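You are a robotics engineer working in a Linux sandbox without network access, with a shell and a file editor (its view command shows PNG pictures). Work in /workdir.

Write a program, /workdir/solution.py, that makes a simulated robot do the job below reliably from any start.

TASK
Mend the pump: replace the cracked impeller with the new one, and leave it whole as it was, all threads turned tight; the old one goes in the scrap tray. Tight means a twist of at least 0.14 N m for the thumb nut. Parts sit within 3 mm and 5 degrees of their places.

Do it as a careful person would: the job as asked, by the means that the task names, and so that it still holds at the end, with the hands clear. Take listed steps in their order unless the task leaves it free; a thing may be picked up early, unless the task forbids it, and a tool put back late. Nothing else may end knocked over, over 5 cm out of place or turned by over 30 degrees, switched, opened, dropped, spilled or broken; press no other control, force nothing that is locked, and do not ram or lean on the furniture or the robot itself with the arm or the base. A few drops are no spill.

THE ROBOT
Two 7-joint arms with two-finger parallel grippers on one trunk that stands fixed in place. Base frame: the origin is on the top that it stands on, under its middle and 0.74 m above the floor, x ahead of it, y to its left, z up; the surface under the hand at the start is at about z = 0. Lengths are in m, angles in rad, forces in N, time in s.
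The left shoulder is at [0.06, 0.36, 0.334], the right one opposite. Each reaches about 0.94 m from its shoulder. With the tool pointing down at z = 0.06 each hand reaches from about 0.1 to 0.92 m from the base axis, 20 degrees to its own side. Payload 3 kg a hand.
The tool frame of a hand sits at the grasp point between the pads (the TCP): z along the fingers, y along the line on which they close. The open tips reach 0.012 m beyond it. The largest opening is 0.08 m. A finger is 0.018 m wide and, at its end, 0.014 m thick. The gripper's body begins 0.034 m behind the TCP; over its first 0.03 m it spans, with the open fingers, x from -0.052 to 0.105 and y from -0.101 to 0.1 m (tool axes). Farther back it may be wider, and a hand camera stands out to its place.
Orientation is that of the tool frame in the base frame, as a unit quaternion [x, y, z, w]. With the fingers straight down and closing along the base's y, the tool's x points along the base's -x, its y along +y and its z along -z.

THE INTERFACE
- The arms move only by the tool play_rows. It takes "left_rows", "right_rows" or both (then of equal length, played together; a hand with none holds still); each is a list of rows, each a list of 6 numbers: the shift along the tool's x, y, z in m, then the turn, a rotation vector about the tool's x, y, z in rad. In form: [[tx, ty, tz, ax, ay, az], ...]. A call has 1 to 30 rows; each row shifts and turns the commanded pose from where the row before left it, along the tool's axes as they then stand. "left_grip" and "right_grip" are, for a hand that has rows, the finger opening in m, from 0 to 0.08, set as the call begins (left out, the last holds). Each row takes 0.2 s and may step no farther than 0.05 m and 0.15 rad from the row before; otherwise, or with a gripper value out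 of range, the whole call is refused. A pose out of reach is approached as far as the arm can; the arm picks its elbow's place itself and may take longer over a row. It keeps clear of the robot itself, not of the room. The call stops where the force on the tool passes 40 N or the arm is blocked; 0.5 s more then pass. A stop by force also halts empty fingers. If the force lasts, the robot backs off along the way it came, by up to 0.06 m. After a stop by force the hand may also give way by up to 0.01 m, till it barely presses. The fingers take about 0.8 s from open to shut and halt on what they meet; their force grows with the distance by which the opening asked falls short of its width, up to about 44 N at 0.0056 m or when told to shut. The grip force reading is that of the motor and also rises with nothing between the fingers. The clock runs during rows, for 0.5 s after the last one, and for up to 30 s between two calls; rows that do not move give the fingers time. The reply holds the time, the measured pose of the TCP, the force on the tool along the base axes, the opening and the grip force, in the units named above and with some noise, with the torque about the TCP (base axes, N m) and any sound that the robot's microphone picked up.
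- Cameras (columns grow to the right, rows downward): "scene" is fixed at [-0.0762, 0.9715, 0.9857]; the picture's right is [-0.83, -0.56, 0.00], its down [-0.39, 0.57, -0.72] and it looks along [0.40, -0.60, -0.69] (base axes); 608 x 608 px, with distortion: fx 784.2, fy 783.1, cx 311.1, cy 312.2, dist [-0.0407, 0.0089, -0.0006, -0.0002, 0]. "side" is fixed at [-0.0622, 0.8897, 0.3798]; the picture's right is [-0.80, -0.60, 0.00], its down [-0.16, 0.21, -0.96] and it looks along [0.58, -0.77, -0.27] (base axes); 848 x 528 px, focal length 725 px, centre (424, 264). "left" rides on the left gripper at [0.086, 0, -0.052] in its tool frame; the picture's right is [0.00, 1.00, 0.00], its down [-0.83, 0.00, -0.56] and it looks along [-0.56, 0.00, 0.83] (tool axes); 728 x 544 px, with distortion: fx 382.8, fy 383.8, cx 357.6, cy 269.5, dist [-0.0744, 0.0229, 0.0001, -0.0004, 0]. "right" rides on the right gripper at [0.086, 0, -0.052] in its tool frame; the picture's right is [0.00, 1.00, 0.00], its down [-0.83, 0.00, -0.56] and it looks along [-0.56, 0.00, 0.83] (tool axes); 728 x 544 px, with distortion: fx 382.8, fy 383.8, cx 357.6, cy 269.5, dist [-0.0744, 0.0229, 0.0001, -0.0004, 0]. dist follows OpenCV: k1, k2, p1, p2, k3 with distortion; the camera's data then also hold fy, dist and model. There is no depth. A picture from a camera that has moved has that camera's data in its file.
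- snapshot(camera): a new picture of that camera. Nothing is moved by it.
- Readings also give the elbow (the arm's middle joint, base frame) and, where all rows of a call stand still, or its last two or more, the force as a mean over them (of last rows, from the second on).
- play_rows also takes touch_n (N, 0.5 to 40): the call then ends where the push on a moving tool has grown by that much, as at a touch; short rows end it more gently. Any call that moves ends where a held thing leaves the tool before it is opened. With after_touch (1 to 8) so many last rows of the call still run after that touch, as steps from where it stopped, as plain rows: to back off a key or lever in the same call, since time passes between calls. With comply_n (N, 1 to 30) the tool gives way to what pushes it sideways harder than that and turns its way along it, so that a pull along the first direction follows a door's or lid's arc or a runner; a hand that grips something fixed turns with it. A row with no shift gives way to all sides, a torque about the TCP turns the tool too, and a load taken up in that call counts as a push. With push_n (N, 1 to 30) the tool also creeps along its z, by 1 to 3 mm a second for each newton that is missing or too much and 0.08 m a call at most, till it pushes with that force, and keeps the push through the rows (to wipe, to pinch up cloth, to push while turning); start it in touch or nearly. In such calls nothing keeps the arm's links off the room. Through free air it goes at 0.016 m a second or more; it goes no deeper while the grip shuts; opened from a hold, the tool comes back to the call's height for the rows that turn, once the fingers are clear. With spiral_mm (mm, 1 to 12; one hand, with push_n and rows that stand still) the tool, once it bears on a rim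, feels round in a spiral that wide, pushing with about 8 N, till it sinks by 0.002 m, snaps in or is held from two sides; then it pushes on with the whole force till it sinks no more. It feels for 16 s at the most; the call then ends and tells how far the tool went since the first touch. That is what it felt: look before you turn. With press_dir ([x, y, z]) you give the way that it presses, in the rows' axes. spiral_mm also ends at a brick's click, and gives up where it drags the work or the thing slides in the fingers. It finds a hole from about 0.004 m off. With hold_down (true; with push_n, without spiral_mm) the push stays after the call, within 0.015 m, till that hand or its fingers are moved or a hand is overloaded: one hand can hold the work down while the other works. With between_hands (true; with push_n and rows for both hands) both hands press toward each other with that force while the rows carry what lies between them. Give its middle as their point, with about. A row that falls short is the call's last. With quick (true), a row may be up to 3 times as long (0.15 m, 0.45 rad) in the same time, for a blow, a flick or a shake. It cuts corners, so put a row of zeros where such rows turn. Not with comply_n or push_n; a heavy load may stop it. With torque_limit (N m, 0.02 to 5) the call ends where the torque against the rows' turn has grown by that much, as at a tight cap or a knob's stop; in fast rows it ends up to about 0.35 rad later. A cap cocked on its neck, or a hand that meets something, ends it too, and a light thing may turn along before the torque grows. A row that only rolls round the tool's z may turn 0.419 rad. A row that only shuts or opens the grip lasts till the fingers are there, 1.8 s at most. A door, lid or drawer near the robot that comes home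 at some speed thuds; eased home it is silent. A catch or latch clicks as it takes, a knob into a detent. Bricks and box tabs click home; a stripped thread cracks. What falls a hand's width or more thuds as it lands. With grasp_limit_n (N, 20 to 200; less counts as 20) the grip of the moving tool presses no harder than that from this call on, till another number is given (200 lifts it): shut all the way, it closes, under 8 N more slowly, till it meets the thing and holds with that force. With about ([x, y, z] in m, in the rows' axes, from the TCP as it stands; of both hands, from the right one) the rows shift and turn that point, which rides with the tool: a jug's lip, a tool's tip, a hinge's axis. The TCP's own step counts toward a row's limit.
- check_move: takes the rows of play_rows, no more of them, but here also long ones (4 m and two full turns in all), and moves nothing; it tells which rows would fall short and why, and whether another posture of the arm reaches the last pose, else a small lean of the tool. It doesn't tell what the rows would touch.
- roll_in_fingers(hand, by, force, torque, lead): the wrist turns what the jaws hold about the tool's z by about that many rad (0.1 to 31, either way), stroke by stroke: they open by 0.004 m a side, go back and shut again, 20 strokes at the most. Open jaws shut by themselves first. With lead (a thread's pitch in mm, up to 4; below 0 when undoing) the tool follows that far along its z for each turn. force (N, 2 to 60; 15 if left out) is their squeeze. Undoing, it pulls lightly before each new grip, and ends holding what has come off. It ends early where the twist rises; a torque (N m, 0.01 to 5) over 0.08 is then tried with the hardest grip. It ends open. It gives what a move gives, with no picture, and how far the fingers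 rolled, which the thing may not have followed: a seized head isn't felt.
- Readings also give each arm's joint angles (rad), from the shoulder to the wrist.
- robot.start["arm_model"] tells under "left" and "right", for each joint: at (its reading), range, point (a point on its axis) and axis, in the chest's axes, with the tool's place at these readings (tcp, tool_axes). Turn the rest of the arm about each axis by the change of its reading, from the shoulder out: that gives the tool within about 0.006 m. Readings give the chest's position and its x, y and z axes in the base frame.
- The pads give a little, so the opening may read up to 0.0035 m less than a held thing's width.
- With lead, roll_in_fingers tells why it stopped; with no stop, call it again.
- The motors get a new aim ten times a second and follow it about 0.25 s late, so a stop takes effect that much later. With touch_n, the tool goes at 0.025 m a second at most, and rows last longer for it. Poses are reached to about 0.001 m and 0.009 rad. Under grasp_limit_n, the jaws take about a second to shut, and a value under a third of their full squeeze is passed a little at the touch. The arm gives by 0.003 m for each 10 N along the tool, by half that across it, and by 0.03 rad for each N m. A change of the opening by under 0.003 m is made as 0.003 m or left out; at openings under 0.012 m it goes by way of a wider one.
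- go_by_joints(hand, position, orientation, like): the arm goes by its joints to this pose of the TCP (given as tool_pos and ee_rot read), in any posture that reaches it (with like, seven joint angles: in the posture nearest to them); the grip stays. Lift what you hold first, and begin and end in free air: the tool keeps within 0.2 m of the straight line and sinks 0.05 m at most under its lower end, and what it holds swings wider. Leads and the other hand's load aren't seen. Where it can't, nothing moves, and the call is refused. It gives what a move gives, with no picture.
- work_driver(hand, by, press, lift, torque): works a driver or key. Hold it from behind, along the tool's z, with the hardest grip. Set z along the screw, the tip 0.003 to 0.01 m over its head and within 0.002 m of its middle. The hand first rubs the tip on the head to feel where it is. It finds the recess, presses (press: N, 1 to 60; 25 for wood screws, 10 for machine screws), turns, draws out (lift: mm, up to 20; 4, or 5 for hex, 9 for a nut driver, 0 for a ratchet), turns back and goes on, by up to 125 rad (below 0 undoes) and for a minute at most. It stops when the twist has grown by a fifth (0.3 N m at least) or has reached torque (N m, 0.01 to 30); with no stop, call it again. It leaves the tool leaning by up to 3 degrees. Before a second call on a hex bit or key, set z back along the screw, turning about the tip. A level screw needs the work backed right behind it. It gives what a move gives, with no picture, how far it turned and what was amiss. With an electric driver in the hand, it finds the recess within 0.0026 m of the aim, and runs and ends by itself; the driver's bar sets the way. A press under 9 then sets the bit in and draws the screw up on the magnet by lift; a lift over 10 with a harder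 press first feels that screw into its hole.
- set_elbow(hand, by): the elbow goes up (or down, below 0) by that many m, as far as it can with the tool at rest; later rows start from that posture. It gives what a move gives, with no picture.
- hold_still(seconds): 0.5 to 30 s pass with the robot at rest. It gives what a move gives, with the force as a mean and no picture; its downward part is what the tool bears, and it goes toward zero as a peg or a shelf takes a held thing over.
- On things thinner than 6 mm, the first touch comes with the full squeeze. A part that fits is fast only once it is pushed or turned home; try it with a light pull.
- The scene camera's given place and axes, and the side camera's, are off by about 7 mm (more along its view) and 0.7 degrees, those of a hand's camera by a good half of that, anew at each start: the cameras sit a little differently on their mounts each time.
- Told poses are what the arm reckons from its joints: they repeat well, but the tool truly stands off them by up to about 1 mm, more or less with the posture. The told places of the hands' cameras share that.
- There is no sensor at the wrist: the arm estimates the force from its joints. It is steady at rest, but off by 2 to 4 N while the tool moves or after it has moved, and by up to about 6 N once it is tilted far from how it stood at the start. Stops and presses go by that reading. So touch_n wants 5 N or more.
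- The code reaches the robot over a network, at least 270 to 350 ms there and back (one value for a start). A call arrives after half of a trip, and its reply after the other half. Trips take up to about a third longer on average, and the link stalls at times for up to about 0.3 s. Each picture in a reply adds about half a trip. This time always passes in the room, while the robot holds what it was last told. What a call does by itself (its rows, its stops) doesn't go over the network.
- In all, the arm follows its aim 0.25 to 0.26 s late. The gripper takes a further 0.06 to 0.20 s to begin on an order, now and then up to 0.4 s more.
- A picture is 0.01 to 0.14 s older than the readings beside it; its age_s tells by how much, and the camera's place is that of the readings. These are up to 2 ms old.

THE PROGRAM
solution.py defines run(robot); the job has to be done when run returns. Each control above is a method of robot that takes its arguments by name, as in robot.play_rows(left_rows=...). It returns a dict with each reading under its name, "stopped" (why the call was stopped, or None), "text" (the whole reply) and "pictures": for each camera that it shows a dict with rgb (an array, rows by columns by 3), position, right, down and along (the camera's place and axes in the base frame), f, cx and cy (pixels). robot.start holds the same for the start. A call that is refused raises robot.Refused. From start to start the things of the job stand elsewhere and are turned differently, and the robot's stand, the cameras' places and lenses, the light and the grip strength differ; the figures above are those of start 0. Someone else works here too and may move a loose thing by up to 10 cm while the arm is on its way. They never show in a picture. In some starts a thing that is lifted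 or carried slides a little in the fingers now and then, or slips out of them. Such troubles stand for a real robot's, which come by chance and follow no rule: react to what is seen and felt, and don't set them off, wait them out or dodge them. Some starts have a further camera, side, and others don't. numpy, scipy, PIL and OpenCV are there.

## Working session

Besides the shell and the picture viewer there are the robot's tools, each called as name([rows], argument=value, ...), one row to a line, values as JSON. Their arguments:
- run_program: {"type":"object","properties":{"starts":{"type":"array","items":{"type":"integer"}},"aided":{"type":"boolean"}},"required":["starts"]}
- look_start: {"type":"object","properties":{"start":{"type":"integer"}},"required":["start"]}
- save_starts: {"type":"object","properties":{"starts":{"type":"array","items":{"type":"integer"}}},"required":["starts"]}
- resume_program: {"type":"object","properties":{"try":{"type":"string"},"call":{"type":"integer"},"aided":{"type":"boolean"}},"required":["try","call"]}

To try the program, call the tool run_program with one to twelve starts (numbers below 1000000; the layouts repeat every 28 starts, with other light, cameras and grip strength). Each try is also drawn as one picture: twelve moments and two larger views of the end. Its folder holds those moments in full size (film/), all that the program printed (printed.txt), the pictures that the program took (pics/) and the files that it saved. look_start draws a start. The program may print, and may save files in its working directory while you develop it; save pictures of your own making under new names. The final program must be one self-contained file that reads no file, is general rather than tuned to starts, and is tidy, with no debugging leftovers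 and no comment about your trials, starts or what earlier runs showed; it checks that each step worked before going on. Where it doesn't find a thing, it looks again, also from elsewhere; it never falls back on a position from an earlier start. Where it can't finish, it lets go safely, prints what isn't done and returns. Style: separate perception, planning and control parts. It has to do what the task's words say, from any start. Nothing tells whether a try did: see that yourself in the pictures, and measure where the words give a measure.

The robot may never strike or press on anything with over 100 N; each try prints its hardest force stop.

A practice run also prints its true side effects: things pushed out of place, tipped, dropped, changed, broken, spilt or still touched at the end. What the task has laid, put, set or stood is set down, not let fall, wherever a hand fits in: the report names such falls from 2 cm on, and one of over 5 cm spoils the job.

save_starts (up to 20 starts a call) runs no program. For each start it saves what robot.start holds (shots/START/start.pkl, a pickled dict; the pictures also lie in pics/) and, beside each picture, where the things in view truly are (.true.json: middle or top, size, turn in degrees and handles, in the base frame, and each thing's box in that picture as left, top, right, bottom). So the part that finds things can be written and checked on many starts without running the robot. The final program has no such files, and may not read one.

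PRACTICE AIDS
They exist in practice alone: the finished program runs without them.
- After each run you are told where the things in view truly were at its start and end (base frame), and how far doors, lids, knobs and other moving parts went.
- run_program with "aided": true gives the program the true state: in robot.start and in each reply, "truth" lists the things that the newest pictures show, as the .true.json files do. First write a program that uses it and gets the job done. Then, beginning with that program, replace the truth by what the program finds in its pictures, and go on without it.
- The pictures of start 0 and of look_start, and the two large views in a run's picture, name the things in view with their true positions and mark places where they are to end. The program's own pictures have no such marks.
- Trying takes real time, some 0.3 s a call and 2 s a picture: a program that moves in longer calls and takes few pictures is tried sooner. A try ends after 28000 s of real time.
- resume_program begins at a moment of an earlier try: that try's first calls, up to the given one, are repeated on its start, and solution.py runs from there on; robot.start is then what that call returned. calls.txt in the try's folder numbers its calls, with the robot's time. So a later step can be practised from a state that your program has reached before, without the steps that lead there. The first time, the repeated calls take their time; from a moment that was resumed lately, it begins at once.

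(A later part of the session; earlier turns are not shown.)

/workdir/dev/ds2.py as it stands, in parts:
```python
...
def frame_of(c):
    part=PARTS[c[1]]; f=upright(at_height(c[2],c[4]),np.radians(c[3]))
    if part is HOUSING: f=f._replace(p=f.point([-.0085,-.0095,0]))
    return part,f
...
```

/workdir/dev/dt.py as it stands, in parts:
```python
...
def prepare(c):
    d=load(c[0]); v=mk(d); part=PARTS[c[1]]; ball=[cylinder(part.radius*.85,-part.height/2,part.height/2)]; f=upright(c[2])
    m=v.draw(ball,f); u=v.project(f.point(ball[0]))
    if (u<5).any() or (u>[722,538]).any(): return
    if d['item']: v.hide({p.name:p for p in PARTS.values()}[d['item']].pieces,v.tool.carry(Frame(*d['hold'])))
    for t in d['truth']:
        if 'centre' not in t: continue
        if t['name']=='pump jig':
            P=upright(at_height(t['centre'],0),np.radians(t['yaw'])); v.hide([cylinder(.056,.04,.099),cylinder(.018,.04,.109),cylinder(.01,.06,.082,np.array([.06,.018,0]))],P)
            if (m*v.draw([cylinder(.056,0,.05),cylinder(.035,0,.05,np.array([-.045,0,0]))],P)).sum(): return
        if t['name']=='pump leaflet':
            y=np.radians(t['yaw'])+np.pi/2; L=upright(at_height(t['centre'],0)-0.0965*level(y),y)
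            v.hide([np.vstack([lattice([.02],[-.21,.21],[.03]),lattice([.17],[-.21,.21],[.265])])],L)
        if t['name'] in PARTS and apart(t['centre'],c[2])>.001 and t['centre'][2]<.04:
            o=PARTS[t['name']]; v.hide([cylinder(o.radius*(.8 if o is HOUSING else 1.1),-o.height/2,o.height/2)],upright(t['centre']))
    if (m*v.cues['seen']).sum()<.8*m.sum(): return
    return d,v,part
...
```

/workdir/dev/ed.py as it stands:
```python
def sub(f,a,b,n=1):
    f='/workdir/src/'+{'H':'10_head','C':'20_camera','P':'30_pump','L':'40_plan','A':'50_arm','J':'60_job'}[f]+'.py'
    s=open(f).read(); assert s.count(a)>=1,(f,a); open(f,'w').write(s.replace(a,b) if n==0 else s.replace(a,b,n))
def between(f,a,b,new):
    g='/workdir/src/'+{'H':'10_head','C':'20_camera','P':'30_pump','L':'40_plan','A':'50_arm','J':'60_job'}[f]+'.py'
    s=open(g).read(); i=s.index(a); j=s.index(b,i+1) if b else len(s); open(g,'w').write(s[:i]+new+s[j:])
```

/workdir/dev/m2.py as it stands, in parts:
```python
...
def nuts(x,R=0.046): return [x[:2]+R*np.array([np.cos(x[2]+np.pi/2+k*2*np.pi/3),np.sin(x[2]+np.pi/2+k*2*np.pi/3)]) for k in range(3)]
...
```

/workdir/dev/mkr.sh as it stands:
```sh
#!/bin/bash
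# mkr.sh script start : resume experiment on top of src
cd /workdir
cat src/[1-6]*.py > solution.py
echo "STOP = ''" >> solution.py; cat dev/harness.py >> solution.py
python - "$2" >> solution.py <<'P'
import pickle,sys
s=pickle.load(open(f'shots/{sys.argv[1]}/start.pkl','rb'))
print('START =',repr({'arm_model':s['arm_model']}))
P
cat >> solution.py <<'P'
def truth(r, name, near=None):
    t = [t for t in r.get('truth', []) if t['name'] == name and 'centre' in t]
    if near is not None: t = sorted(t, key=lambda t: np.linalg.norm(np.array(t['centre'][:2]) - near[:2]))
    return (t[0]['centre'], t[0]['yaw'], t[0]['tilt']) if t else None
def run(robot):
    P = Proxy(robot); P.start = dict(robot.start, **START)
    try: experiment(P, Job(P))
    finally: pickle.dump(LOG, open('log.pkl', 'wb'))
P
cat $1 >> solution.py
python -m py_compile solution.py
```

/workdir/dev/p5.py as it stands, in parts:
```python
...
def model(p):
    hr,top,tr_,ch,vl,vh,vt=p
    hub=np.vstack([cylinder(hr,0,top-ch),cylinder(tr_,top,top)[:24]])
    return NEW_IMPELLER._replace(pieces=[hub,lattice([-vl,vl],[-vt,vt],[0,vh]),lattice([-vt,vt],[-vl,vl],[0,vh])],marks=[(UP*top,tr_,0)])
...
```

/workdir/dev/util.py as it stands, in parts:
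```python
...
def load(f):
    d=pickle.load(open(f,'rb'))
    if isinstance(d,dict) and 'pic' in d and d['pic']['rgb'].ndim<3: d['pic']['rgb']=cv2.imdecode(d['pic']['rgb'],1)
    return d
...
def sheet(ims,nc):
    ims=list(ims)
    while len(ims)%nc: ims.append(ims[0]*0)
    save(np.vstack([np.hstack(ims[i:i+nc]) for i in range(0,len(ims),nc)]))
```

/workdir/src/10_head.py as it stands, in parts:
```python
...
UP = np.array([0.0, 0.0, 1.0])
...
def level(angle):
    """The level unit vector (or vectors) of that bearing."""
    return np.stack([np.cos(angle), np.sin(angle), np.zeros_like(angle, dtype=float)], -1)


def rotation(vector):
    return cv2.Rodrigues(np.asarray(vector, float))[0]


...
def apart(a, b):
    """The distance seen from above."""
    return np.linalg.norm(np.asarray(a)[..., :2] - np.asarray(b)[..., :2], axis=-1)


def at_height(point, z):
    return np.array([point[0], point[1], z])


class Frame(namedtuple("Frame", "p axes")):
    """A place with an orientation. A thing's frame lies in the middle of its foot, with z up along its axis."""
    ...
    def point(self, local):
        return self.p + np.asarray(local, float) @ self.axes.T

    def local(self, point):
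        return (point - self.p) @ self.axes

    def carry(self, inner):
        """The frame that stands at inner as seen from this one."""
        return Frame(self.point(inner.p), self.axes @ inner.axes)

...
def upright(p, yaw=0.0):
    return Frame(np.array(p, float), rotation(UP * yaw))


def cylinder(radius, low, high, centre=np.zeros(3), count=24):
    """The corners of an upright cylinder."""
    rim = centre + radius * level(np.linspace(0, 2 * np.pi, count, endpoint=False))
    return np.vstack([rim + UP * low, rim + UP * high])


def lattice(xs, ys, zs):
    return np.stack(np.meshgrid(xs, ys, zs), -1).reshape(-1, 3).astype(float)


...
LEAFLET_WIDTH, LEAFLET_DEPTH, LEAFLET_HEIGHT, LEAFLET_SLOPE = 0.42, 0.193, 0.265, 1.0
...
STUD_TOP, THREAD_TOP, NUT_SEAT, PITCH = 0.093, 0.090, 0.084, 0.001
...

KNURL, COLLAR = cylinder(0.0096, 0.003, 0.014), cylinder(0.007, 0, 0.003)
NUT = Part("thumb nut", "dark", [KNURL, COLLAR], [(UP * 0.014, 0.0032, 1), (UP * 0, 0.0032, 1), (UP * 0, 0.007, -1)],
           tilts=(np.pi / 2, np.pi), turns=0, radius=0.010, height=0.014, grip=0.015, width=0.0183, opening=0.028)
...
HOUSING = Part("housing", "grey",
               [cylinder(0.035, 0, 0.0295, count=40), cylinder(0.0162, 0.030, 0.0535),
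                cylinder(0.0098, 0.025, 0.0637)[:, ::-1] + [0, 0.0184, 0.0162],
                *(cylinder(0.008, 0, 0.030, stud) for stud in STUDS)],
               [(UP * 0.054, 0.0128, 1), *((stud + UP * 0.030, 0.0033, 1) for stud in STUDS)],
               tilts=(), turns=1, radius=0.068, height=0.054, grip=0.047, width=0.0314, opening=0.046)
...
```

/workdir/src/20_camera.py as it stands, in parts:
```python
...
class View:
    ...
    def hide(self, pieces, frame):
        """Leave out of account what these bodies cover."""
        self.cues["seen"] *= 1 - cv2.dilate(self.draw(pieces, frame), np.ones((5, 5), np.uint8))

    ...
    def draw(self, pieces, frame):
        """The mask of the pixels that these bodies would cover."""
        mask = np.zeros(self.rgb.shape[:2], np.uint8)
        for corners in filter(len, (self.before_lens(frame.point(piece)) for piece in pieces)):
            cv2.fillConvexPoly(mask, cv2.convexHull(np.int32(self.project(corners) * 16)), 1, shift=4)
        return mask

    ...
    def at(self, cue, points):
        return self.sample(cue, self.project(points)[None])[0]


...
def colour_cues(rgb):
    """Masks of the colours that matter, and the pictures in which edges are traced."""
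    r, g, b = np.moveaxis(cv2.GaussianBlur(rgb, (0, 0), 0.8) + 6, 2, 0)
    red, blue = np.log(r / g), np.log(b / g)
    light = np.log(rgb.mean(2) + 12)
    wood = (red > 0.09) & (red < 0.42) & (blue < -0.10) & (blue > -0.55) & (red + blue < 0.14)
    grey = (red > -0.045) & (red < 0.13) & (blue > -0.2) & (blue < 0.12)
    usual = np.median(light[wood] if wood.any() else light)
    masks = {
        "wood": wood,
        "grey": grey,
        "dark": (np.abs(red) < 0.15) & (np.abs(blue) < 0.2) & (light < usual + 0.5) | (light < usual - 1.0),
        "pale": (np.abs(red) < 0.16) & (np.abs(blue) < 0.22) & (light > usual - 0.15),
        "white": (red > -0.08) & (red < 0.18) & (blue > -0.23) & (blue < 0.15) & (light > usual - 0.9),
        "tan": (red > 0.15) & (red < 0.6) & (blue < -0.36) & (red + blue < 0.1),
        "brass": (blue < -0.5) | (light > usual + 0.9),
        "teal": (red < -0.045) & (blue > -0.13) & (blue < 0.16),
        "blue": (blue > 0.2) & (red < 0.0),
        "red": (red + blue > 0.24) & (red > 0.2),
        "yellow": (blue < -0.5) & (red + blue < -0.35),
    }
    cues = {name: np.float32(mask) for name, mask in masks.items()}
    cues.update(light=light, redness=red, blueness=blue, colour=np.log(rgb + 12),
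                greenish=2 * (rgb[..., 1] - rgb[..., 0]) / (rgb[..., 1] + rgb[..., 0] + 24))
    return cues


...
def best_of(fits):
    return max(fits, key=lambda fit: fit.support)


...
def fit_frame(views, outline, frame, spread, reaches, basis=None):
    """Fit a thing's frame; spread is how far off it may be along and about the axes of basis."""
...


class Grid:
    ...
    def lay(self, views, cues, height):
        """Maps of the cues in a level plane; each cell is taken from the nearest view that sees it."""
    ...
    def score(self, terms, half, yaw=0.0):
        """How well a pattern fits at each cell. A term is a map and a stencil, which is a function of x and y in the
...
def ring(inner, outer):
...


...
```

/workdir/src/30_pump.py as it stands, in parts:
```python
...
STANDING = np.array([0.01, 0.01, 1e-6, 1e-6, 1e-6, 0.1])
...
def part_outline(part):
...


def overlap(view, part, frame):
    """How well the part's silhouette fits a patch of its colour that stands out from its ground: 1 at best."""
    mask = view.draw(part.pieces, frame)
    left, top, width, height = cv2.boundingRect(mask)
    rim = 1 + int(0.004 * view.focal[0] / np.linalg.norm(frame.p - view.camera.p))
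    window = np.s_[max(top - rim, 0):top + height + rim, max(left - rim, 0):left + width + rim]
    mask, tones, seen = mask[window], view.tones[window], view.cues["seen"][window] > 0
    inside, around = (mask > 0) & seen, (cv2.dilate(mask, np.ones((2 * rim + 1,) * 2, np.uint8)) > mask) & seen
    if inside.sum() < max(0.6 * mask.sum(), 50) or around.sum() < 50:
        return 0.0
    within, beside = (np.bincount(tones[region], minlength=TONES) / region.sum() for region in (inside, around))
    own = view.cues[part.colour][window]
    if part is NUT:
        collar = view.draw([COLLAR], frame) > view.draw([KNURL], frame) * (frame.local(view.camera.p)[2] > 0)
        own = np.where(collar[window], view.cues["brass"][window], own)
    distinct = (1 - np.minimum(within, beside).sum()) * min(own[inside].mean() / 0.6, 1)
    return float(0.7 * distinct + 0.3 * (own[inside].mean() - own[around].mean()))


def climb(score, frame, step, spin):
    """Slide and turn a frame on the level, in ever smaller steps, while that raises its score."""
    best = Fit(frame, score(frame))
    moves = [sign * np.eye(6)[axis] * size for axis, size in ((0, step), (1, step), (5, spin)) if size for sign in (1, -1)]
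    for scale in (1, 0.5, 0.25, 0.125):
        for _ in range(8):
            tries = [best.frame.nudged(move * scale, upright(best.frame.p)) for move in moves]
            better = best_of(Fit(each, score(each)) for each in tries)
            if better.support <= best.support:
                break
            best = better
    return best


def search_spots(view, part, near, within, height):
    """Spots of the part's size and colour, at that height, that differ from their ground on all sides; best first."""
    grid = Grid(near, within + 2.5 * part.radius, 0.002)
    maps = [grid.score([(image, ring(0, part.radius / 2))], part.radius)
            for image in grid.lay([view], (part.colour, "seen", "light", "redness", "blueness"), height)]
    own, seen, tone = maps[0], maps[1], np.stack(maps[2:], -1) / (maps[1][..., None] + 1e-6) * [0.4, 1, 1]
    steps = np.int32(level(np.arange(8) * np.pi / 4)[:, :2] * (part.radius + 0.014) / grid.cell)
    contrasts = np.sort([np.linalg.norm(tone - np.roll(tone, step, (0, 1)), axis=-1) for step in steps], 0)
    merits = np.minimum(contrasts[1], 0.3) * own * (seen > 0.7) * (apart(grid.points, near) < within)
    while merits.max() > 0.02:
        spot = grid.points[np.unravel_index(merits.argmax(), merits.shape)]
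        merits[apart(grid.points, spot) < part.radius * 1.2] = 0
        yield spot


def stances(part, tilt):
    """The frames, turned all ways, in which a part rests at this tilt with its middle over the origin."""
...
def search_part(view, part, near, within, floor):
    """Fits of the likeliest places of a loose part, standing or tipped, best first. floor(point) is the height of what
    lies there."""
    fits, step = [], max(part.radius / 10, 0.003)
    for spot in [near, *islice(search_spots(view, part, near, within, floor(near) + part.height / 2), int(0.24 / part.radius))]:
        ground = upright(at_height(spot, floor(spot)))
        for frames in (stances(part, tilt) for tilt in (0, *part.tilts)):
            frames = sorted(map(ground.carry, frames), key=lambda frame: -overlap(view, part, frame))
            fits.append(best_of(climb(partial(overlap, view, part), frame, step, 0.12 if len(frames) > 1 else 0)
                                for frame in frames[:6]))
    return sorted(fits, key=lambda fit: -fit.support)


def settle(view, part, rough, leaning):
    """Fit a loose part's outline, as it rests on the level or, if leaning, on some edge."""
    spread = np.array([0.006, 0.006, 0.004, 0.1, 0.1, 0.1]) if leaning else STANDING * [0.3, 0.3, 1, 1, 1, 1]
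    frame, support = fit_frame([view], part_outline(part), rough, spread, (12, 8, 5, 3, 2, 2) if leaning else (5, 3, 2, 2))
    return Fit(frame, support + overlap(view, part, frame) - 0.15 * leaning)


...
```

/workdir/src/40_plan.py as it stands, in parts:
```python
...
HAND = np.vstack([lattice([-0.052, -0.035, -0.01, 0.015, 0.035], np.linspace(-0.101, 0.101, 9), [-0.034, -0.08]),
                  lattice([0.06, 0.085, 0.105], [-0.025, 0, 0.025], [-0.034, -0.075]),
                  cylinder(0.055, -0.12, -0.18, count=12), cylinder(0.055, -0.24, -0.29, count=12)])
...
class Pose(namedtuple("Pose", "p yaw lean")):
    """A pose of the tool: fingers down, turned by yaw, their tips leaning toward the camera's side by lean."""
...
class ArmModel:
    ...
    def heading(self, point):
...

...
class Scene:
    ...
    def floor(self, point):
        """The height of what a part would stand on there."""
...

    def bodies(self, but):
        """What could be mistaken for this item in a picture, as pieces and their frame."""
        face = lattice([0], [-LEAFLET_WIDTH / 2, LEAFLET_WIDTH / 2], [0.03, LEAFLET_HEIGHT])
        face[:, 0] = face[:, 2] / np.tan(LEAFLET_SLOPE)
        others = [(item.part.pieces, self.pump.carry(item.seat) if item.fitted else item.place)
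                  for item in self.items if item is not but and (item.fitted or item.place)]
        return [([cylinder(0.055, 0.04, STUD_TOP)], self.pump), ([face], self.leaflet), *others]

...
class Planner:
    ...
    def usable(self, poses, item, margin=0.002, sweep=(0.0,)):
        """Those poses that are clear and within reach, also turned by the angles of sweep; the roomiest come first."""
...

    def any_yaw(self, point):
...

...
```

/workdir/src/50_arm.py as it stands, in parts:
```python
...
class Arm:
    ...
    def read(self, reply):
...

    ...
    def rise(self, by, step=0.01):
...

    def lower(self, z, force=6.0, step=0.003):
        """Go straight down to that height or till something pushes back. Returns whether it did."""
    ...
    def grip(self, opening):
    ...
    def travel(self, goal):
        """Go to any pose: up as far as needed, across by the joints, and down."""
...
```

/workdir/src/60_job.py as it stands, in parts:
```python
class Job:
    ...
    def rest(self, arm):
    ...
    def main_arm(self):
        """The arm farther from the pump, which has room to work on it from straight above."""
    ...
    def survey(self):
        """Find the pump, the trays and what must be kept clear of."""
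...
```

View /workdir/pics/a.png

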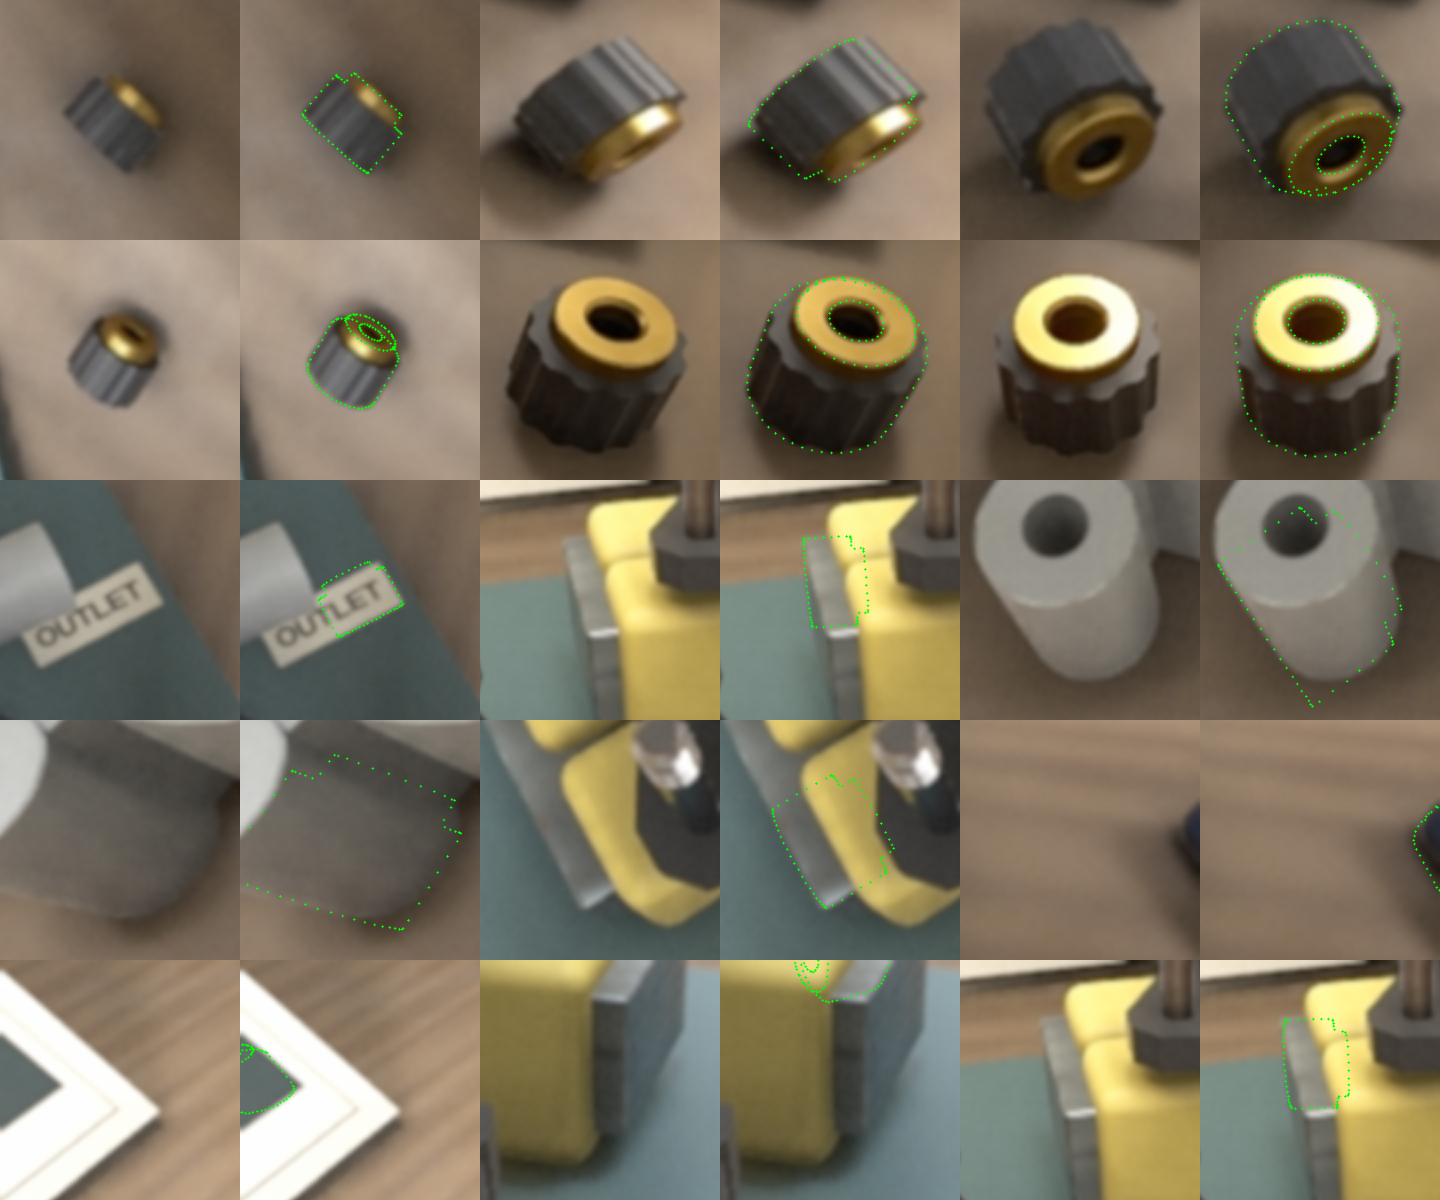

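```bash
cd /workdir; cat > /tmp/a.py <<'E'
exec(open('/workdir/dev/dt.py').read().split("if __name__=='__main__':\n    from multi")[0])
R=pickle.load(open('/tmp/d1.pkl','rb'))
def frame(o):
    t,y,b=np.radians(o[5:8]); return Frame(o[8:11],rotation(level(b+np.pi/2)*t))
S=[]
for c,dist,o,dt in R:
    if c[1]=='thumb nut' and c[4]>3 and dist<.2:
        m=o[(o[:,4]<.005)&(o[:,1]==0)&(np.abs(o[:,5]-c[4])<5)]
        if len(m): S.append((c[4],prepare(c)[1],frame(m[m[:,2].argmax()])))
print(len(S))
for rb,rc,hc,rh in [(.0096,.007,.003,.0032),(.0096,.0075,.003,.0032),(.0096,.0078,.003,.0032),(.0096,.008,.003,.0032),(.0099,.0075,.003,.0032),(.0096,.0075,.0025,.0032),(.0096,.0075,.0035,.0032),(.0096,.0075,.003,.0035)]:
    P=NUT._replace(pieces=[cylinder(rb,hc,.014),cylinder(rc,0,hc)],marks=[(UP*.014,.0032,1),(UP*0,rh,1),(UP*0,rc,-1)])
    r=np.array([(t,fit_frame([v],part_outline(P),f,STANDING*[.3,.3,1,1,1,1],(5,3,2,2)).support) for t,v,f in S])
    print(rb,rc,hc,rh,[r[r[:,0]==t,1].mean().round(2) for t in (90,180)])
E
python /tmp/a.py
```

```text
23
0.0096 0.007 0.003 0.0032 [np.float64(0.66), np.float64(0.57)]
0.0096 0.0075 0.003 0.0032 [np.float64(0.72), np.float64(0.79)]
0.0096 0.0078 0.003 0.0032 [np.float64(0.72), np.float64(0.64)]
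0.0096 0.008 0.003 0.0032 [np.float64(0.67), np.float64(0.59)]
0.0099 0.0075 0.003 0.0032 [np.float64(0.68), np.float64(0.78)]
0.0096 0.0075 0.0025 0.0032 [np.float64(0.71), np.float64(0.82)]
0.0096 0.0075 0.0035 0.0032 [np.float64(0.7), np.float64(0.8)]
0.0096 0.0075 0.003 0.0035 [np.float64(0.69), np.float64(0.8)]
```

```bash
cd /workdir; python - <<'E'
exec(open('/workdir/dev/ed.py').read())
sub('H','cylinder(0.007, 0, 0.003)','cylinder(0.0075, 0, 0.003)')
sub('H','(UP * 0, 0.007, -1)','(UP * 0, 0.0075, -1)')
between('P','''    own = view.cues[part.colour][window]
    if part is NUT''','def climb','''    own = view.cues[part.colour][window]
    share = own[inside].mean()
    if part is NUT:
        collar = (view.draw([COLLAR], frame) > view.draw([KNURL], frame) * (frame.local(view.camera.p)[2] > 0))[window]
        if 0.1 < collar[inside].mean() < 0.9:
            share = min(own[inside & ~collar].mean(), view.cues["brass"][window][inside & collar].mean())
    distinct = (1 - np.minimum(within, beside).sum()) * min(share / 0.6, 1)
    return float(0.7 * distinct + 0.3 * (share - own[around].mean()))


''')
sub('P','''    maps = [grid.score([(image, ring(0, part.radius / 2))], part.radius)
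            for image in grid.lay([view], (part.colour, "seen", "light", "redness", "blueness"), height)]
    own, seen, tone = maps[0], maps[1], np.stack(maps[2:], -1) / (maps[1][..., None] + 1e-6) * [0.4, 1, 1]
''','''    own, brass, seen, *tone = (grid.score([(image, ring(0, part.radius / 2))], part.radius) for image in
                               grid.lay([view], (part.colour, "brass", "seen", "light", "redness", "blueness"), height))
    own, tone = own + brass * (part is NUT), np.stack(tone, -1) / (seen[..., None] + 1e-6) * [0.4, 1, 1]
''')
between('P','    fits, step = [], max(part.radius','def settle','''    fits, score = [], partial(overlap, view, part)
    spots = search_spots(view, part, near, within, floor(near) + part.height / 2)
    for spot in [near, *islice(spots, int(0.24 / part.radius))]:
        for tilt in (0, *part.tilts):
            frames = [upright(at_height(spot, floor(spot))).carry(frame) for frame in stances(part, tilt)]
            frames = sorted(frames, key=score)[-4:] if tilt else frames
            fits.append(best_of(climb(score, frame, max(part.radius / 10, 0.003), 0.12 * (len(frames) > 1)) for frame in frames))
    return sorted(fits, key=lambda fit: -fit.support)


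''')
sub('L','[0.03, LEAFLET_HEIGHT])','[0.01, LEAFLET_HEIGHT])')
sub('L','''        return [([cylinder(0.055, 0.04, STUD_TOP)], self.pump), ([face]''','''        pump = [cylinder(0.055, 0.04, STUD_TOP), cylinder(0.04, 0.02, 0.05, np.array([-0.03, 0, 0]))]
        return [(pump, self.pump), ([face]''')
s=open('dev/dt.py').read()
s=s.replace("v.hide([cylinder(.056,.04,.099),","v.hide([cylinder(0.04, 0.02, 0.05, np.array([-0.03, 0, 0])),cylinder(.056,.04,.099),").replace("lattice([.02],[-.21,.21],[.03])","lattice([.0064],[-.21,.21],[.01])")
s=s.replace("o=PARTS[t['name']]; v.hide([cylinder(o.radius*(.8 if o is HOUSING else 1.1),-o.height/2,o.height/2)],upright(t['centre']))","o=PARTS[t['name']]; v.hide(*((o.pieces,frame_of((0,t['name'],t['centre'],t['yaw'],0))[1]) if o is HOUSING else ([cylinder(o.radius*1.1,-o.height/2,o.height/2)],upright(t['centre']))))")
open('dev/dt.py','w').write(s)
E
time OMP_NUM_THREADS=1 python dev/dt.py '026_*' /tmp/d1.pkl 8 2; python dev/dt2.py /tmp/d1.pkl 4
```

```text
109 433 110
('cracked impeller', 0) 1 ok 1 wrong stance 0 false 0 maxfalse 0.00 time 1.0 true q [1.78 1.78 1.78] margin q [0.18 0.18 0.18]
     026_start70/v0592 d0.35 T 0 right k0 l0 1.78 t0 | wrong l0 1.60 t180 e4 | false l0 0.00 t0
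('new impeller', 0) 5 ok 5 wrong stance 0 false 0 maxfalse 1.35 time 6.2 true q [1.73 1.75 1.84] margin q [0.1  0.18 0.38]
     026_start40/v0251 d0.22 T 0 right k0 l0 1.73 t0 | wrong l0 1.63 t180 e1 | false l1 1.32 t82
     026_start70/v0269 d0.14 T 0 right k0 l0 1.93 t0 | wrong l1 1.63 t178 e1 | false l0 1.01 t89
     026_start58/v0256 d0.15 T 0 right k0 l0 1.93 t0 | wrong l1 1.55 t178 e1 | false l0 0.94 t136
     026_start28/v0255 d0.13 T 0 right k1 l0 1.78 t0 | wrong l1 1.40 t175 e0 | false l0 0.82 t136
('pump housing', 0) 1 ok 1 wrong stance 0 false 0 maxfalse 0.02 time 4.6 true q [1.83 1.83 1.83] margin q [1. 1. 1.]
     026_start40/v0292 d0.15 T 0 right k0 l0 1.83 t0 | wrong l0 0.83 t0 e19 | false l1 0.02 t4
('pump housing', 10) 9 ok 9 wrong stance 0 false 0 maxfalse 1.01 time 4.4 true q [1.55 1.57 1.64] margin q [0.22 0.29 0.36]
     026_start51/v0356 d0.29 T 8 right k0 l1 1.64 t8 | wrong l1 1.42 t8 e21 | false l0 0.86 t0
     026_start51/v0303 d0.26 T 8 right k0 l1 1.55 t8 | wrong l0 1.24 t0 e1 | false l0 0.95 t0
     026_start51/v0290 d0.26 T 8 right k0 l1 1.57 t8 | wrong l0 1.25 t0 e1 | false l0 0.91 t0
     026_start51/v0312 d0.29 T 8 right k0 l1 1.61 t7 | wrong l0 1.25 t0 e1 | false l0 0.91 t0
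('thumb nut', 0) 35 ok 33 wrong stance 1 false 0 maxfalse 1.47 time 5.2 true q [1.22 1.54 1.73] margin q [-0.07  0.18  0.33]
     026_start40/v0211 d0.17 T 0 right k11 l0 1.22 t0 | wrong l0 1.09 t89 e3 | false l0 1.13 t0
     026_start35/v0439 d0.33 T 0 right k0 l0 1.64 t0 | wrong l0 1.71 t89 e1 | false l0 1.01 t90
     026_start55/v0225 d0.20 T 0 right k5 l0 1.50 t0 | wrong l0 1.35 t89 e2 | false l0 1.05 t90
     026_start35/v0389 d0.19 T 0 right k2 l0 1.51 t0 | wrong l0 1.34 t90 e3 | false l0 0.74 t89
('thumb nut', 90) 19 ok 18 wrong stance 1 false 0 maxfalse 1.23 time 5.3 true q [1.43 1.46 1.72] margin q [-0.    0.06  0.43]
     026_start35/v0441 d0.29 T 90 right k0 l0 1.43 t89 | wrong l0 1.44 t0 e1 | false l0 0.84 t89
     026_start35/v0453 d0.29 T 90 right k4 l0 1.45 t89 | wrong l0 1.43 t0 e2 | false l0 0.62 t0
     026_start35/v0397 d0.29 T 90 right k4 l0 1.46 t90 | wrong l0 1.39 t0 e1 | false l0 1.02 t89
     026_start35/v0409 d0.29 T 90 right k4 l0 1.47 t90 | wrong l0 1.39 t0 e2 | false l0 0.82 t0
('thumb nut', 180) 17 ok 10 wrong stance 0 false 0 maxfalse 1.26 time 5.0 true q [0.   0.   1.62] margin q [0.   0.   0.43]
     026_start70/v0472 d0.33 T 180 right k0 l0 0.00 t0 | wrong l0 0.00 t0 e0 | false l0 1.13 t90
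     026_start70/v0492 d0.33 T 180 right k0 l0 0.00 t0 | wrong l0 0.00 t0 e0 | false l0 0.96 t0
     026_start70/v0512 d0.33 T 180 right k0 l0 0.00 t0 | wrong l0 0.00 t0 e0 | false l0 1.10 t89
     026_start70/v0532 d0.33 T 180 right k0 l0 0.00 t0 | wrong l0 0.00 t0 e0 | false l0 1.26 t89
real	3m45.112s
user	7m23.321s
sys	0m0.701s
```

```bash
cd /workdir; cat > /tmp/a.py <<'E'
exec(open('/workdir/dev/dt.py').read().split("if __name__=='__main__':\n    from multi")[0])
R=pickle.load(open('/tmp/d1.pkl','rb')); ims=[]
for c,dist,o,dt in R:
    if c[0][14:-4] in ('026_start40/v0211','026_start70/v0472','026_start55/v0225','026_start35/v0441') and c[1]=='thumb nut':
        d,v,part=prepare(c); print(c[0],c[2],c[4]); f=upright(at_height(c[2],0))
        S=list(islice(search_spots(v,part,f.p+[.03,0,0],.25,.007),60)); print(len(S),[(i,round(apart(s,c[2]),4)) for i,s in enumerate(S) if apart(s,c[2])<.02])
        ims.append(cv2.resize(draw(v,[np.zeros((1,3))],k=3,around=c[2],half=45),(300,300)))
        v.rgb=np.stack([v.cues['brass'],v.cues['seen']*.4,v.cues['dark']],-1)*255
        ims.append(cv2.resize(draw(v,[np.zeros((1,3))],k=3,around=c[2],half=45),(300,300)))
sheet(ims,4)
E
python /tmp/a.py
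```

```text
/workdir/runs/026_start35/v0441.pkl [ 0.342 -0.077  0.01 ] 90
39 [(0, np.float64(0.0058)), (1, np.float64(0.0086)), (11, np.float64(0.0086))]
/workdir/runs/026_start70/v0472.pkl [ 0.293 -0.013  0.007] 180
60 [(0, np.float64(0.0032))]
/workdir/runs/026_start40/v0211.pkl [0.218 0.168 0.007] 0
50 [(6, np.float64(0.0014)), (9, np.float64(0.0114)), (10, np.float64(0.013))]
/workdir/runs/026_start55/v0225.pkl [0.295 0.143 0.007] 0
31 [(0, np.float64(0.011)), (2, np.float64(0.0014)), (9, np.float64(0.0133)), (18, np.float64(0.0114))]
```

View /workdir/pics/a.png

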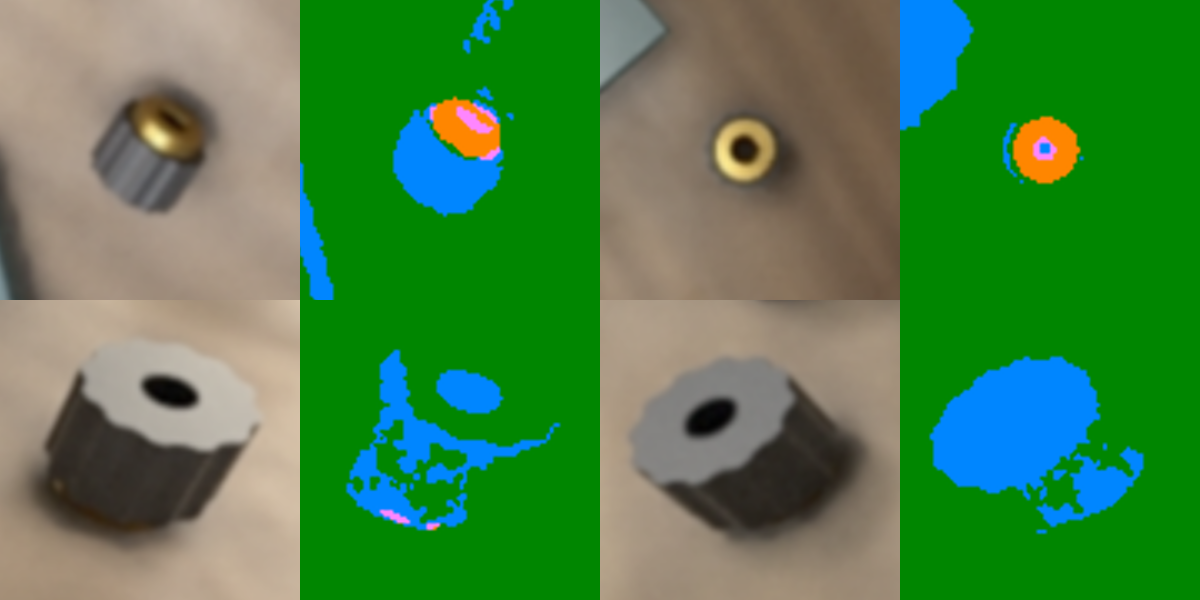

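```bash
cd /workdir; python - <<'E'
exec(open('/workdir/dev/ed.py').read())
between('P','''        if 0.1 < collar[inside].mean() < 0.9''','    distinct =','''        if collar[inside].mean() > 0.1:
            agreeing = np.where(collar, view.cues["brass"][window], own)
            share = min(agreeing[inside].mean(), agreeing[inside & collar].mean())
''')
sub('P','''view.draw([KNURL], frame) * (frame.local(view.camera.p)[2] > 0))[window]''','''view.draw([KNURL], frame) * (frame.local(view.camera.p)[2] > 0))[window]''')
sub('C','(light < usual - 1.0)','(light < usual - 0.75)')
E
(OMP_NUM_THREADS=1 python dev/dt.py '026_*,025_*' /tmp/d2.pkl 4 2; python dev/dt2.py /tmp/d2.pkl 5) > /tmp/d2.txt 2>&1 &
sleep 5; grep -n "gripping\|placing\|\.grips(\|LEANS\|\.setting(" src/*.py dev/f1.py dev/q1.py dev/r1.py | cut -c1-170
```

```text
src/40_plan.py:17:LEANS = (0.0, 0.15, 0.25, 0.35, 0.45, -0.25, -0.45, 0.7, -0.7)
src/40_plan.py:46:def gripping(part, foot, yaw, lean):
src/40_plan.py:51:def placing(hold, foot, yaw):
src/40_plan.py:223:        return self.usable([gripping(item.part, frame.p, yaw, lean) for yaw in self.any_yaw(frame.p)], item, margin)
src/40_plan.py:227:        return next(self.usable([placing(hold, foot, yaw) for yaw in self.any_yaw(foot)], item, margin), None)
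src/40_plan.py:233:        poses = [gripping(NUT, seat.p, yaw, 0.0) for yaw in yaws]
src/40_plan.py:238:        seat, lean = self.scene.pump.carry(item.seat), placing(hold, UP, 0.0).lean
src/40_plan.py:242:            yaws = self.model.yaws(seat.p, seat.yaw - placing(hold, UP, 0.0).frame.carry(hold).yaw, 2 * np.pi)
src/40_plan.py:243:            return next(self.usable([placing(hold, seat.p, yaw) for yaw in yaws], item), None) if abs(lean) < 0.1 else None
src/40_plan.py:244:        return self.setting(item, hold, seat.p) if abs(lean) < 0.2 else None
src/40_plan.py:258:            if (all(self.allows(gripping(item.part, spot + shift * level(heading), heading, 0.0)) for shift in (-0.01, 0.01))
src/40_plan.py:259:                    and next(self.grips(item, upright(spot), 0.0, 0.02), None)
src/40_plan.py:260:                    and (hold is None or self.setting(item, hold, spot))):
src/40_plan.py:321:    for lean in LEANS:
src/40_plan.py:323:            for pose in islice(planner.grips(item, frame, lean), None if item.part is HOUSING else 1):
src/60_job.py:187:        pose = arm.planner.setting(item, arm.hold, foot)
src/60_job.py:229:        return arm, pose if item.part is NUT else placing(arm.hold, seat.p, pose.yaw)
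src/60_job.py:290:            self.park(self.lift_off(housing, lambda planner, hold: planner.setting(housing, hold, housing.parking)))
src/60_job.py:296:            return planner.setting(old, hold, middle())
dev/q1.py:39:        for lean in LEANS[:5]:
dev/q1.py:40:            g=next(PL[hh].grips(it,src,lean),None)
dev/q1.py:43:            e=PL[hh].setting(it,hold,sc.trays['red'].p+UP*.004) if it is sc.old else PL[hh].fitting(it,hold)
dev/r1.py:11:                q=next(P.grips(sc.new,upright(p),rng.choice(LEANS)),None); q=q and q.moved(UP*rng.uniform(.035,.1))
```

```bash
cd /workdir; cat > dev/e3.py <<'E'
def experiment(P, job):
    job.survey()
    arm = job.main_arm(); job.rest(next(a for a in job.arms if a is not arm))
    pl = arm.planner
    points, bare = job.scene.table
    ok = [p for p, b in zip(points, bare) if b > .05]
    for lean in (0, .6, .75, .9, 1.05, 1.2, -.4, -.5, -.6):
        found = None
        for p in sorted(ok, key=lambda p: abs(apart(p, pl.model.shoulder) - .45))[::3]:
            found = next(pl.usable([Pose(at_height(p, .03), y, lean) for y in pl.any_yaw(p)[::2]], job.scene.nuts[0], .015), None)
            if found: break
        if not found: print(lean, 'none'); continue
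        arm.grip(.028); arm.travel(found.at(.06))
        hit = arm.lower(0.005, 6, .002)
        print(lean, found.p.round(3), round(found.yaw - pl.model.heading(found.p), 2), hit, 'z %.4f' % arm.tool.p[2], 'tips %.4f' % (.012*np.cos(lean)+.009*abs(np.sin(lean))), 'model %.4f' % -(Pose(np.zeros(3),0,lean).frame.point(HAND)[:,2].min()))
        arm.rise(.04)
E
dev/mkr.sh dev/e3.py 3; sed -i 's/P.start = dict(robot.start, \*\*START)/P.start = dict(START, **robot.start)/' dev/mkr.sh; dev/mkr.sh dev/e3.py 3
```

```text
(no output)
```

run_program(starts=[31], aided=true)

```text
start 31: the program crashed; ended at 39 s after 15 calls; force stops 1, the hardest at 40 N; side effects: none; picture: runs/027_start31/film.png
truly, at the start (base frame, m): pump jig middle [0.4, 0.105, 0.047], turned -94.0 degrees; pump housing middle [0.409, 0.096, 0.081], turned -94.0 degrees; new impeller middle [0.375, 0.397, 0.015], turned -110.0 degrees; thumb nut middle [0.446, 0.102, 0.091], turned -94.0 degrees; thumb nut middle [0.38, 0.146, 0.091], turned -94.0 degrees; thumb nut middle [0.375, 0.066, 0.091], turned -94.0 degrees; cracked impeller middle [0.4, 0.105, 0.068], turned -94.0 degrees; scrap top [0.379, -0.183, 0.004], turned -98.0 degrees; pump leaflet middle [0.616, 0.089, 0.133], turned -93.0 degrees; scrap tray middle [0.379, -0.183, 0.01], turned -98.0 degrees; spares tray middle [0.373, 0.361, 0.01], turned -110.0 degrees; yellow t-shirt middle [0.375, 0.614, 0.035], its own corners (two of the hem, then the upper outer ends) [[0.379, 0.694, 0.002], [0.398, 0.619, 0.001], [0.276, 0.597, 0.001], [0.448, 0.674, 0.003]], the middle of its top edge [0.322, 0.522, 0.002], 17% lying open
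truly, at the end (base frame, m): pump jig middle [0.4, 0.105, 0.047], turned -94.0 degrees; pump housing middle [0.409, 0.096, 0.081], turned -94.0 degrees; new impeller middle [0.375, 0.397, 0.015], turned -110.0 degrees; thumb nut middle [0.446, 0.102, 0.091], turned -94.0 degrees; thumb nut middle [0.38, 0.146, 0.091], turned -94.0 degrees; thumb nut middle [0.375, 0.066, 0.091], turned -94.0 degrees; cracked impeller middle [0.4, 0.105, 0.068], turned -94.0 degrees; scrap top [0.379, -0.183, 0.004], turned -98.0 degrees; scrap tray middle [0.379, -0.183, 0.01], turned -98.0 degrees; spares tray middle [0.373, 0.361, 0.01], turned -110.0 degrees; pump leaflet middle [0.616, 0.089, 0.133], turned -93.0 degrees; yellow t-shirt middle [0.375, 0.614, 0.035], its own corners (two of the hem, then the upper outer ends) [[0.379, 0.694, 0.002], [0.398, 0.619, 0.001], [0.276, 0.597, 0.001], [0.448, 0.674, 0.003]], the middle of its top edge [0.322, 0.522, 0.002], 17% lying open
0 [0.261 0.043 0.03 ] -0.39 True z 0.0122 tips 0.0120 model -0.0340
Traceback (most recent call last):
  File "solution.py", line 1609, in run
    try: experiment(P, Job(P))
         ~~~~~~~~~~^^^^^^^^^^^
  File "solution.py", line 1624, in experiment
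    hit = arm.lower(0.005, 6, .002)
  File "solution.py", line 1033, in lower
    return self.slide(self.aim.at(z), step=step, touch_n=force)
           ~~~~~~~~~~^^^^^^^^^^^^^^^^^^^^^^^^^^^^^^^^^^^^^^^^^^
  File "solution.py", line 1026, in slide
    return self.play(poses, **options)
           ~~~~~~~~~^^^^^^^^^^^^^^^^^^
  File "solution.py", line 1018, in play
    return self.order(self.robot.play_rows, poses[-1], **options)
           ~~~~~~~~~~^^^^^^^^^^^^^^^^^^^^^^^^^^^^^^^^^^^^^^^^^^^^
  File "solution.py", line 1568, in order
    try: return _order(self, control, goal, **kw)
                ~~~~~~^^^^^^^^^^^^^^^^^^^^^^^^^^^
  File "solution.py", line 1008, in order
    raise self.shun(goal, stop) if "blocked" in stop or "reach" in stop else Setback(stop)
<run_path>.Setback: stopped in row 26 (right hand): the force on the tool passed its limit at 40 N (the readings are from after the stop); the commanded pose is now the measured one
```

```bash
cd /workdir; python dev/lg.py 027_start31 5 20 | cut -c1-240; python - <<'E'
import pickle
L=pickle.load(open('/workdir/runs/027_start31/log.pkl','rb'))
print(L[-1]['r']['text']); print(L[-1]['kw']['right_rows'][:2], {k:v for k,v in L[-1]['kw'].items() if 'rows' not in k})
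E
ls runs/027_start31/film
```

```text
5 look survey>overview
6 l J [0.2194 0.6901 0.4203] e[-0.5  0.1  0.3] y1.12 l0.00 F[-1.3 -0.7 -0.8] Mz0.05 op0.0800
7 r grip [ 0.3703 -0.1998  0.3301] e[0.3 0.2 0.1] y0.00 l0.55 F[-2.  -1.5  0.1] Mz0.02 op0.0275
8 r J [0.2609 0.0426 0.0597] e[-0.1  0.1 -0.3] y0.71 l0.00 F[ 1.4 -0.7 -0.3] Mz0.14 op0.0275
9 r lower [0.2611 0.0427 0.0122] e[0.1 0.2 0. ] y0.71 l0.00 F[-1.7 -0.8  0.6] Mz0.27 op0.0275 STOP
10 r rise [0.2612 0.0424 0.0524] e[ 0.2 -0.1  0.2] y0.71 l0.00 F[-0.7 -0.2 -1.3] Mz0.01 op0.0275
11 r grip [0.2611 0.0424 0.0521] e[ 0.1 -0.1 -0.1] y0.71 l0.00 F[-0.8 -0.2 -1.3] Mz0.01 op0.0275
12 r travel [0.2611 0.0419 0.0823] e[ 0.1 -0.6  0.1] y0.71 l0.00 F[-2.6  0.6 -1.3] Mz-0.07 op0.0275
13 r J [0.2603 0.0425 0.0822] e[-0.7 -0.  -0. ] y3.07 l0.60 F[-3.2 -0.2 -1. ] Mz0.06 op0.0275
14 r lower [0.2611 0.0428 0.0602] e[0.1 0.3 0.2] y3.07 l0.60 F[-2.4  0.2  0.2] Mz-0.01 op0.0275
15 r lower [0.26   0.0431 0.0151] e[0. 0. 0.] y3.07 l0.60 F[-1.8 -1.6  0.8] Mz0.07 op0.0273 STOP stopped in row 26 (right hand): the force on the tool passed its limit at 40 N (the readin stops so far: 1, the hardest at 40 N
time_s: 38.5
left_tool_pos: [0.2198, 0.6899, 0.4201]
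left_ee_rot: [-0.532, 0.847, 0.0, -0.001]
left_contact_force: [-1.2, -0.6, -0.6]
left_moment: [0.1, 0.0, 0.15]
left_opening: 0.08
left_grasp_force: 0.1
left_joint angles: [-1.086, -0.611, -0.028, 2.426, -0.016, 1.328, 0.017]
left_elbow: [0.0049, 0.2598, 0.64]
right_tool_pos: [0.26, 0.0431, 0.0151]
right_ee_rot: [0.955, -0.034, 0.295, 0.012]
right_contact_force: [-1.8, -1.6, 0.8]
right_moment: [-0.06, -0.31, 0.07]
right_opening: 0.0273
right_grasp_force: 0.1
right_joint angles: [1.197, 0.464, -0.003, 2.416, -1.473, 0.571, -0.478]
right_elbow: [0.139, -0.16, 0.5799]
right joints allow a turn about the tool's z of: [2.443, -3.142]
chest position: [-0.0001, -0.0, 0.3339]
chest axes: [[1.0, 0.0, 0.0], [0.0, 1.0, 0.0], [0.0, 0.0, 1.0]]
stops so far: 1, the hardest at 40 N
stopped in row 26 (right hand): the force on the tool passed its limit at 40 N (the readings are from after the stop); the commanded pose is now the measured one
[[-0.0011091, 0.0, 0.0016212, 0.0, 0.0, 0.0], [-0.0011091, 0.0, 0.0016212, 0.0, 0.0, 0.0]] {'touch_n': 6}
00_0s.png
01_5s.png
02_5s.png
03_12s.png
04_12s.png
05_23s.png
06_23s.png
07_31s.png
08_31s.png
09_39s.png
10_39s.png
11_39s.png
```

```bash
cd /workdir; python - <<'E'
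s=open('dev/e3.py').read()
s=s.replace("        hit = arm.lower(0.005, 6, .002)\n","        try:\n            hit = arm.lower(0.034, 6, .001) or arm.lower(0.008, 6, .001)\n        except Setback as e: hit = str(e)[-150:-90]\n").replace("(0, .6, .75,","(.6, .75,")
open('dev/e3.py','w').write(s)
E
dev/mkr.sh dev/e3.py 3
```

```text
(no output)
```

run_program(starts=[31], aided=true)

```text
start 31: the program ran to its end; ended at 164 s after 50 calls; force stops 0; side effects: none; picture: runs/028_start31/film.png
truly, at the start (base frame, m): pump jig middle [0.4, 0.105, 0.047], turned -94.0 degrees; pump housing middle [0.409, 0.096, 0.081], turned -94.0 degrees; new impeller middle [0.375, 0.397, 0.015], turned -110.0 degrees; thumb nut middle [0.446, 0.102, 0.091], turned -94.0 degrees; thumb nut middle [0.38, 0.146, 0.091], turned -94.0 degrees; thumb nut middle [0.375, 0.066, 0.091], turned -94.0 degrees; cracked impeller middle [0.4, 0.105, 0.068], turned -94.0 degrees; scrap top [0.379, -0.183, 0.004], turned -98.0 degrees; pump leaflet middle [0.616, 0.089, 0.133], turned -93.0 degrees; scrap tray middle [0.379, -0.183, 0.01], turned -98.0 degrees; spares tray middle [0.373, 0.361, 0.01], turned -110.0 degrees; yellow t-shirt middle [0.375, 0.614, 0.035], its own corners (two of the hem, then the upper outer ends) [[0.379, 0.694, 0.002], [0.398, 0.619, 0.001], [0.276, 0.597, 0.001], [0.448, 0.674, 0.003]], the middle of its top edge [0.322, 0.522, 0.002], 17% lying open
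truly, at the end (base frame, m): pump jig middle [0.4, 0.105, 0.047], turned -94.0 degrees; pump housing middle [0.409, 0.096, 0.081], turned -94.0 degrees; new impeller middle [0.375, 0.397, 0.015], turned -110.0 degrees; thumb nut middle [0.446, 0.102, 0.091], turned -94.0 degrees; thumb nut middle [0.38, 0.146, 0.091], turned -94.0 degrees; thumb nut middle [0.375, 0.066, 0.091], turned -94.0 degrees; cracked impeller middle [0.4, 0.105, 0.068], turned -94.0 degrees; scrap top [0.379, -0.183, 0.004], turned -98.0 degrees; scrap tray middle [0.379, -0.183, 0.01], turned -98.0 degrees; pump leaflet middle [0.616, 0.089, 0.133], turned -93.0 degrees; yellow t-shirt middle [0.375, 0.614, 0.035], its own corners (two of the hem, then the upper outer ends) [[0.379, 0.694, 0.002], [0.398, 0.619, 0.001], [0.276, 0.597, 0.001], [0.448, 0.674, 0.003]], the middle of its top edge [0.322, 0.522, 0.002], 17% lying open
0.6 [0.261 0.043 0.03 ] 1.96 True z 0.0148 tips 0.0150 model 0.0013
0.75 [0.261 0.043 0.03 ] 2.75 True z 0.0149 tips 0.0149 model 0.0106
0.9 [0.261 0.043 0.03 ] 2.75 True z 0.0143 tips 0.0145 model 0.0196
1.05 [0.261 0.043 0.03 ] 2.75 True z 0.0221 tips 0.0138 model 0.0282
1.2 [0.261 0.043 0.03 ] 2.75 True z 0.0315 tips 0.0127 model 0.0361
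-0.4 [0.261 0.043 0.03 ] -0.39 True z 0.0150 tips 0.0146 model 0.0096
-0.5 [ 0.501 -0.267  0.03 ] 1.18 True z 0.0149 tips 0.0148 model 0.0205
-0.6 [ 0.501 -0.267  0.03 ] 1.18 True z 0.0150 tips 0.0150 model 0.0312
```

```bash
cat /tmp/d2.txt
```

```text
109 890 278
```

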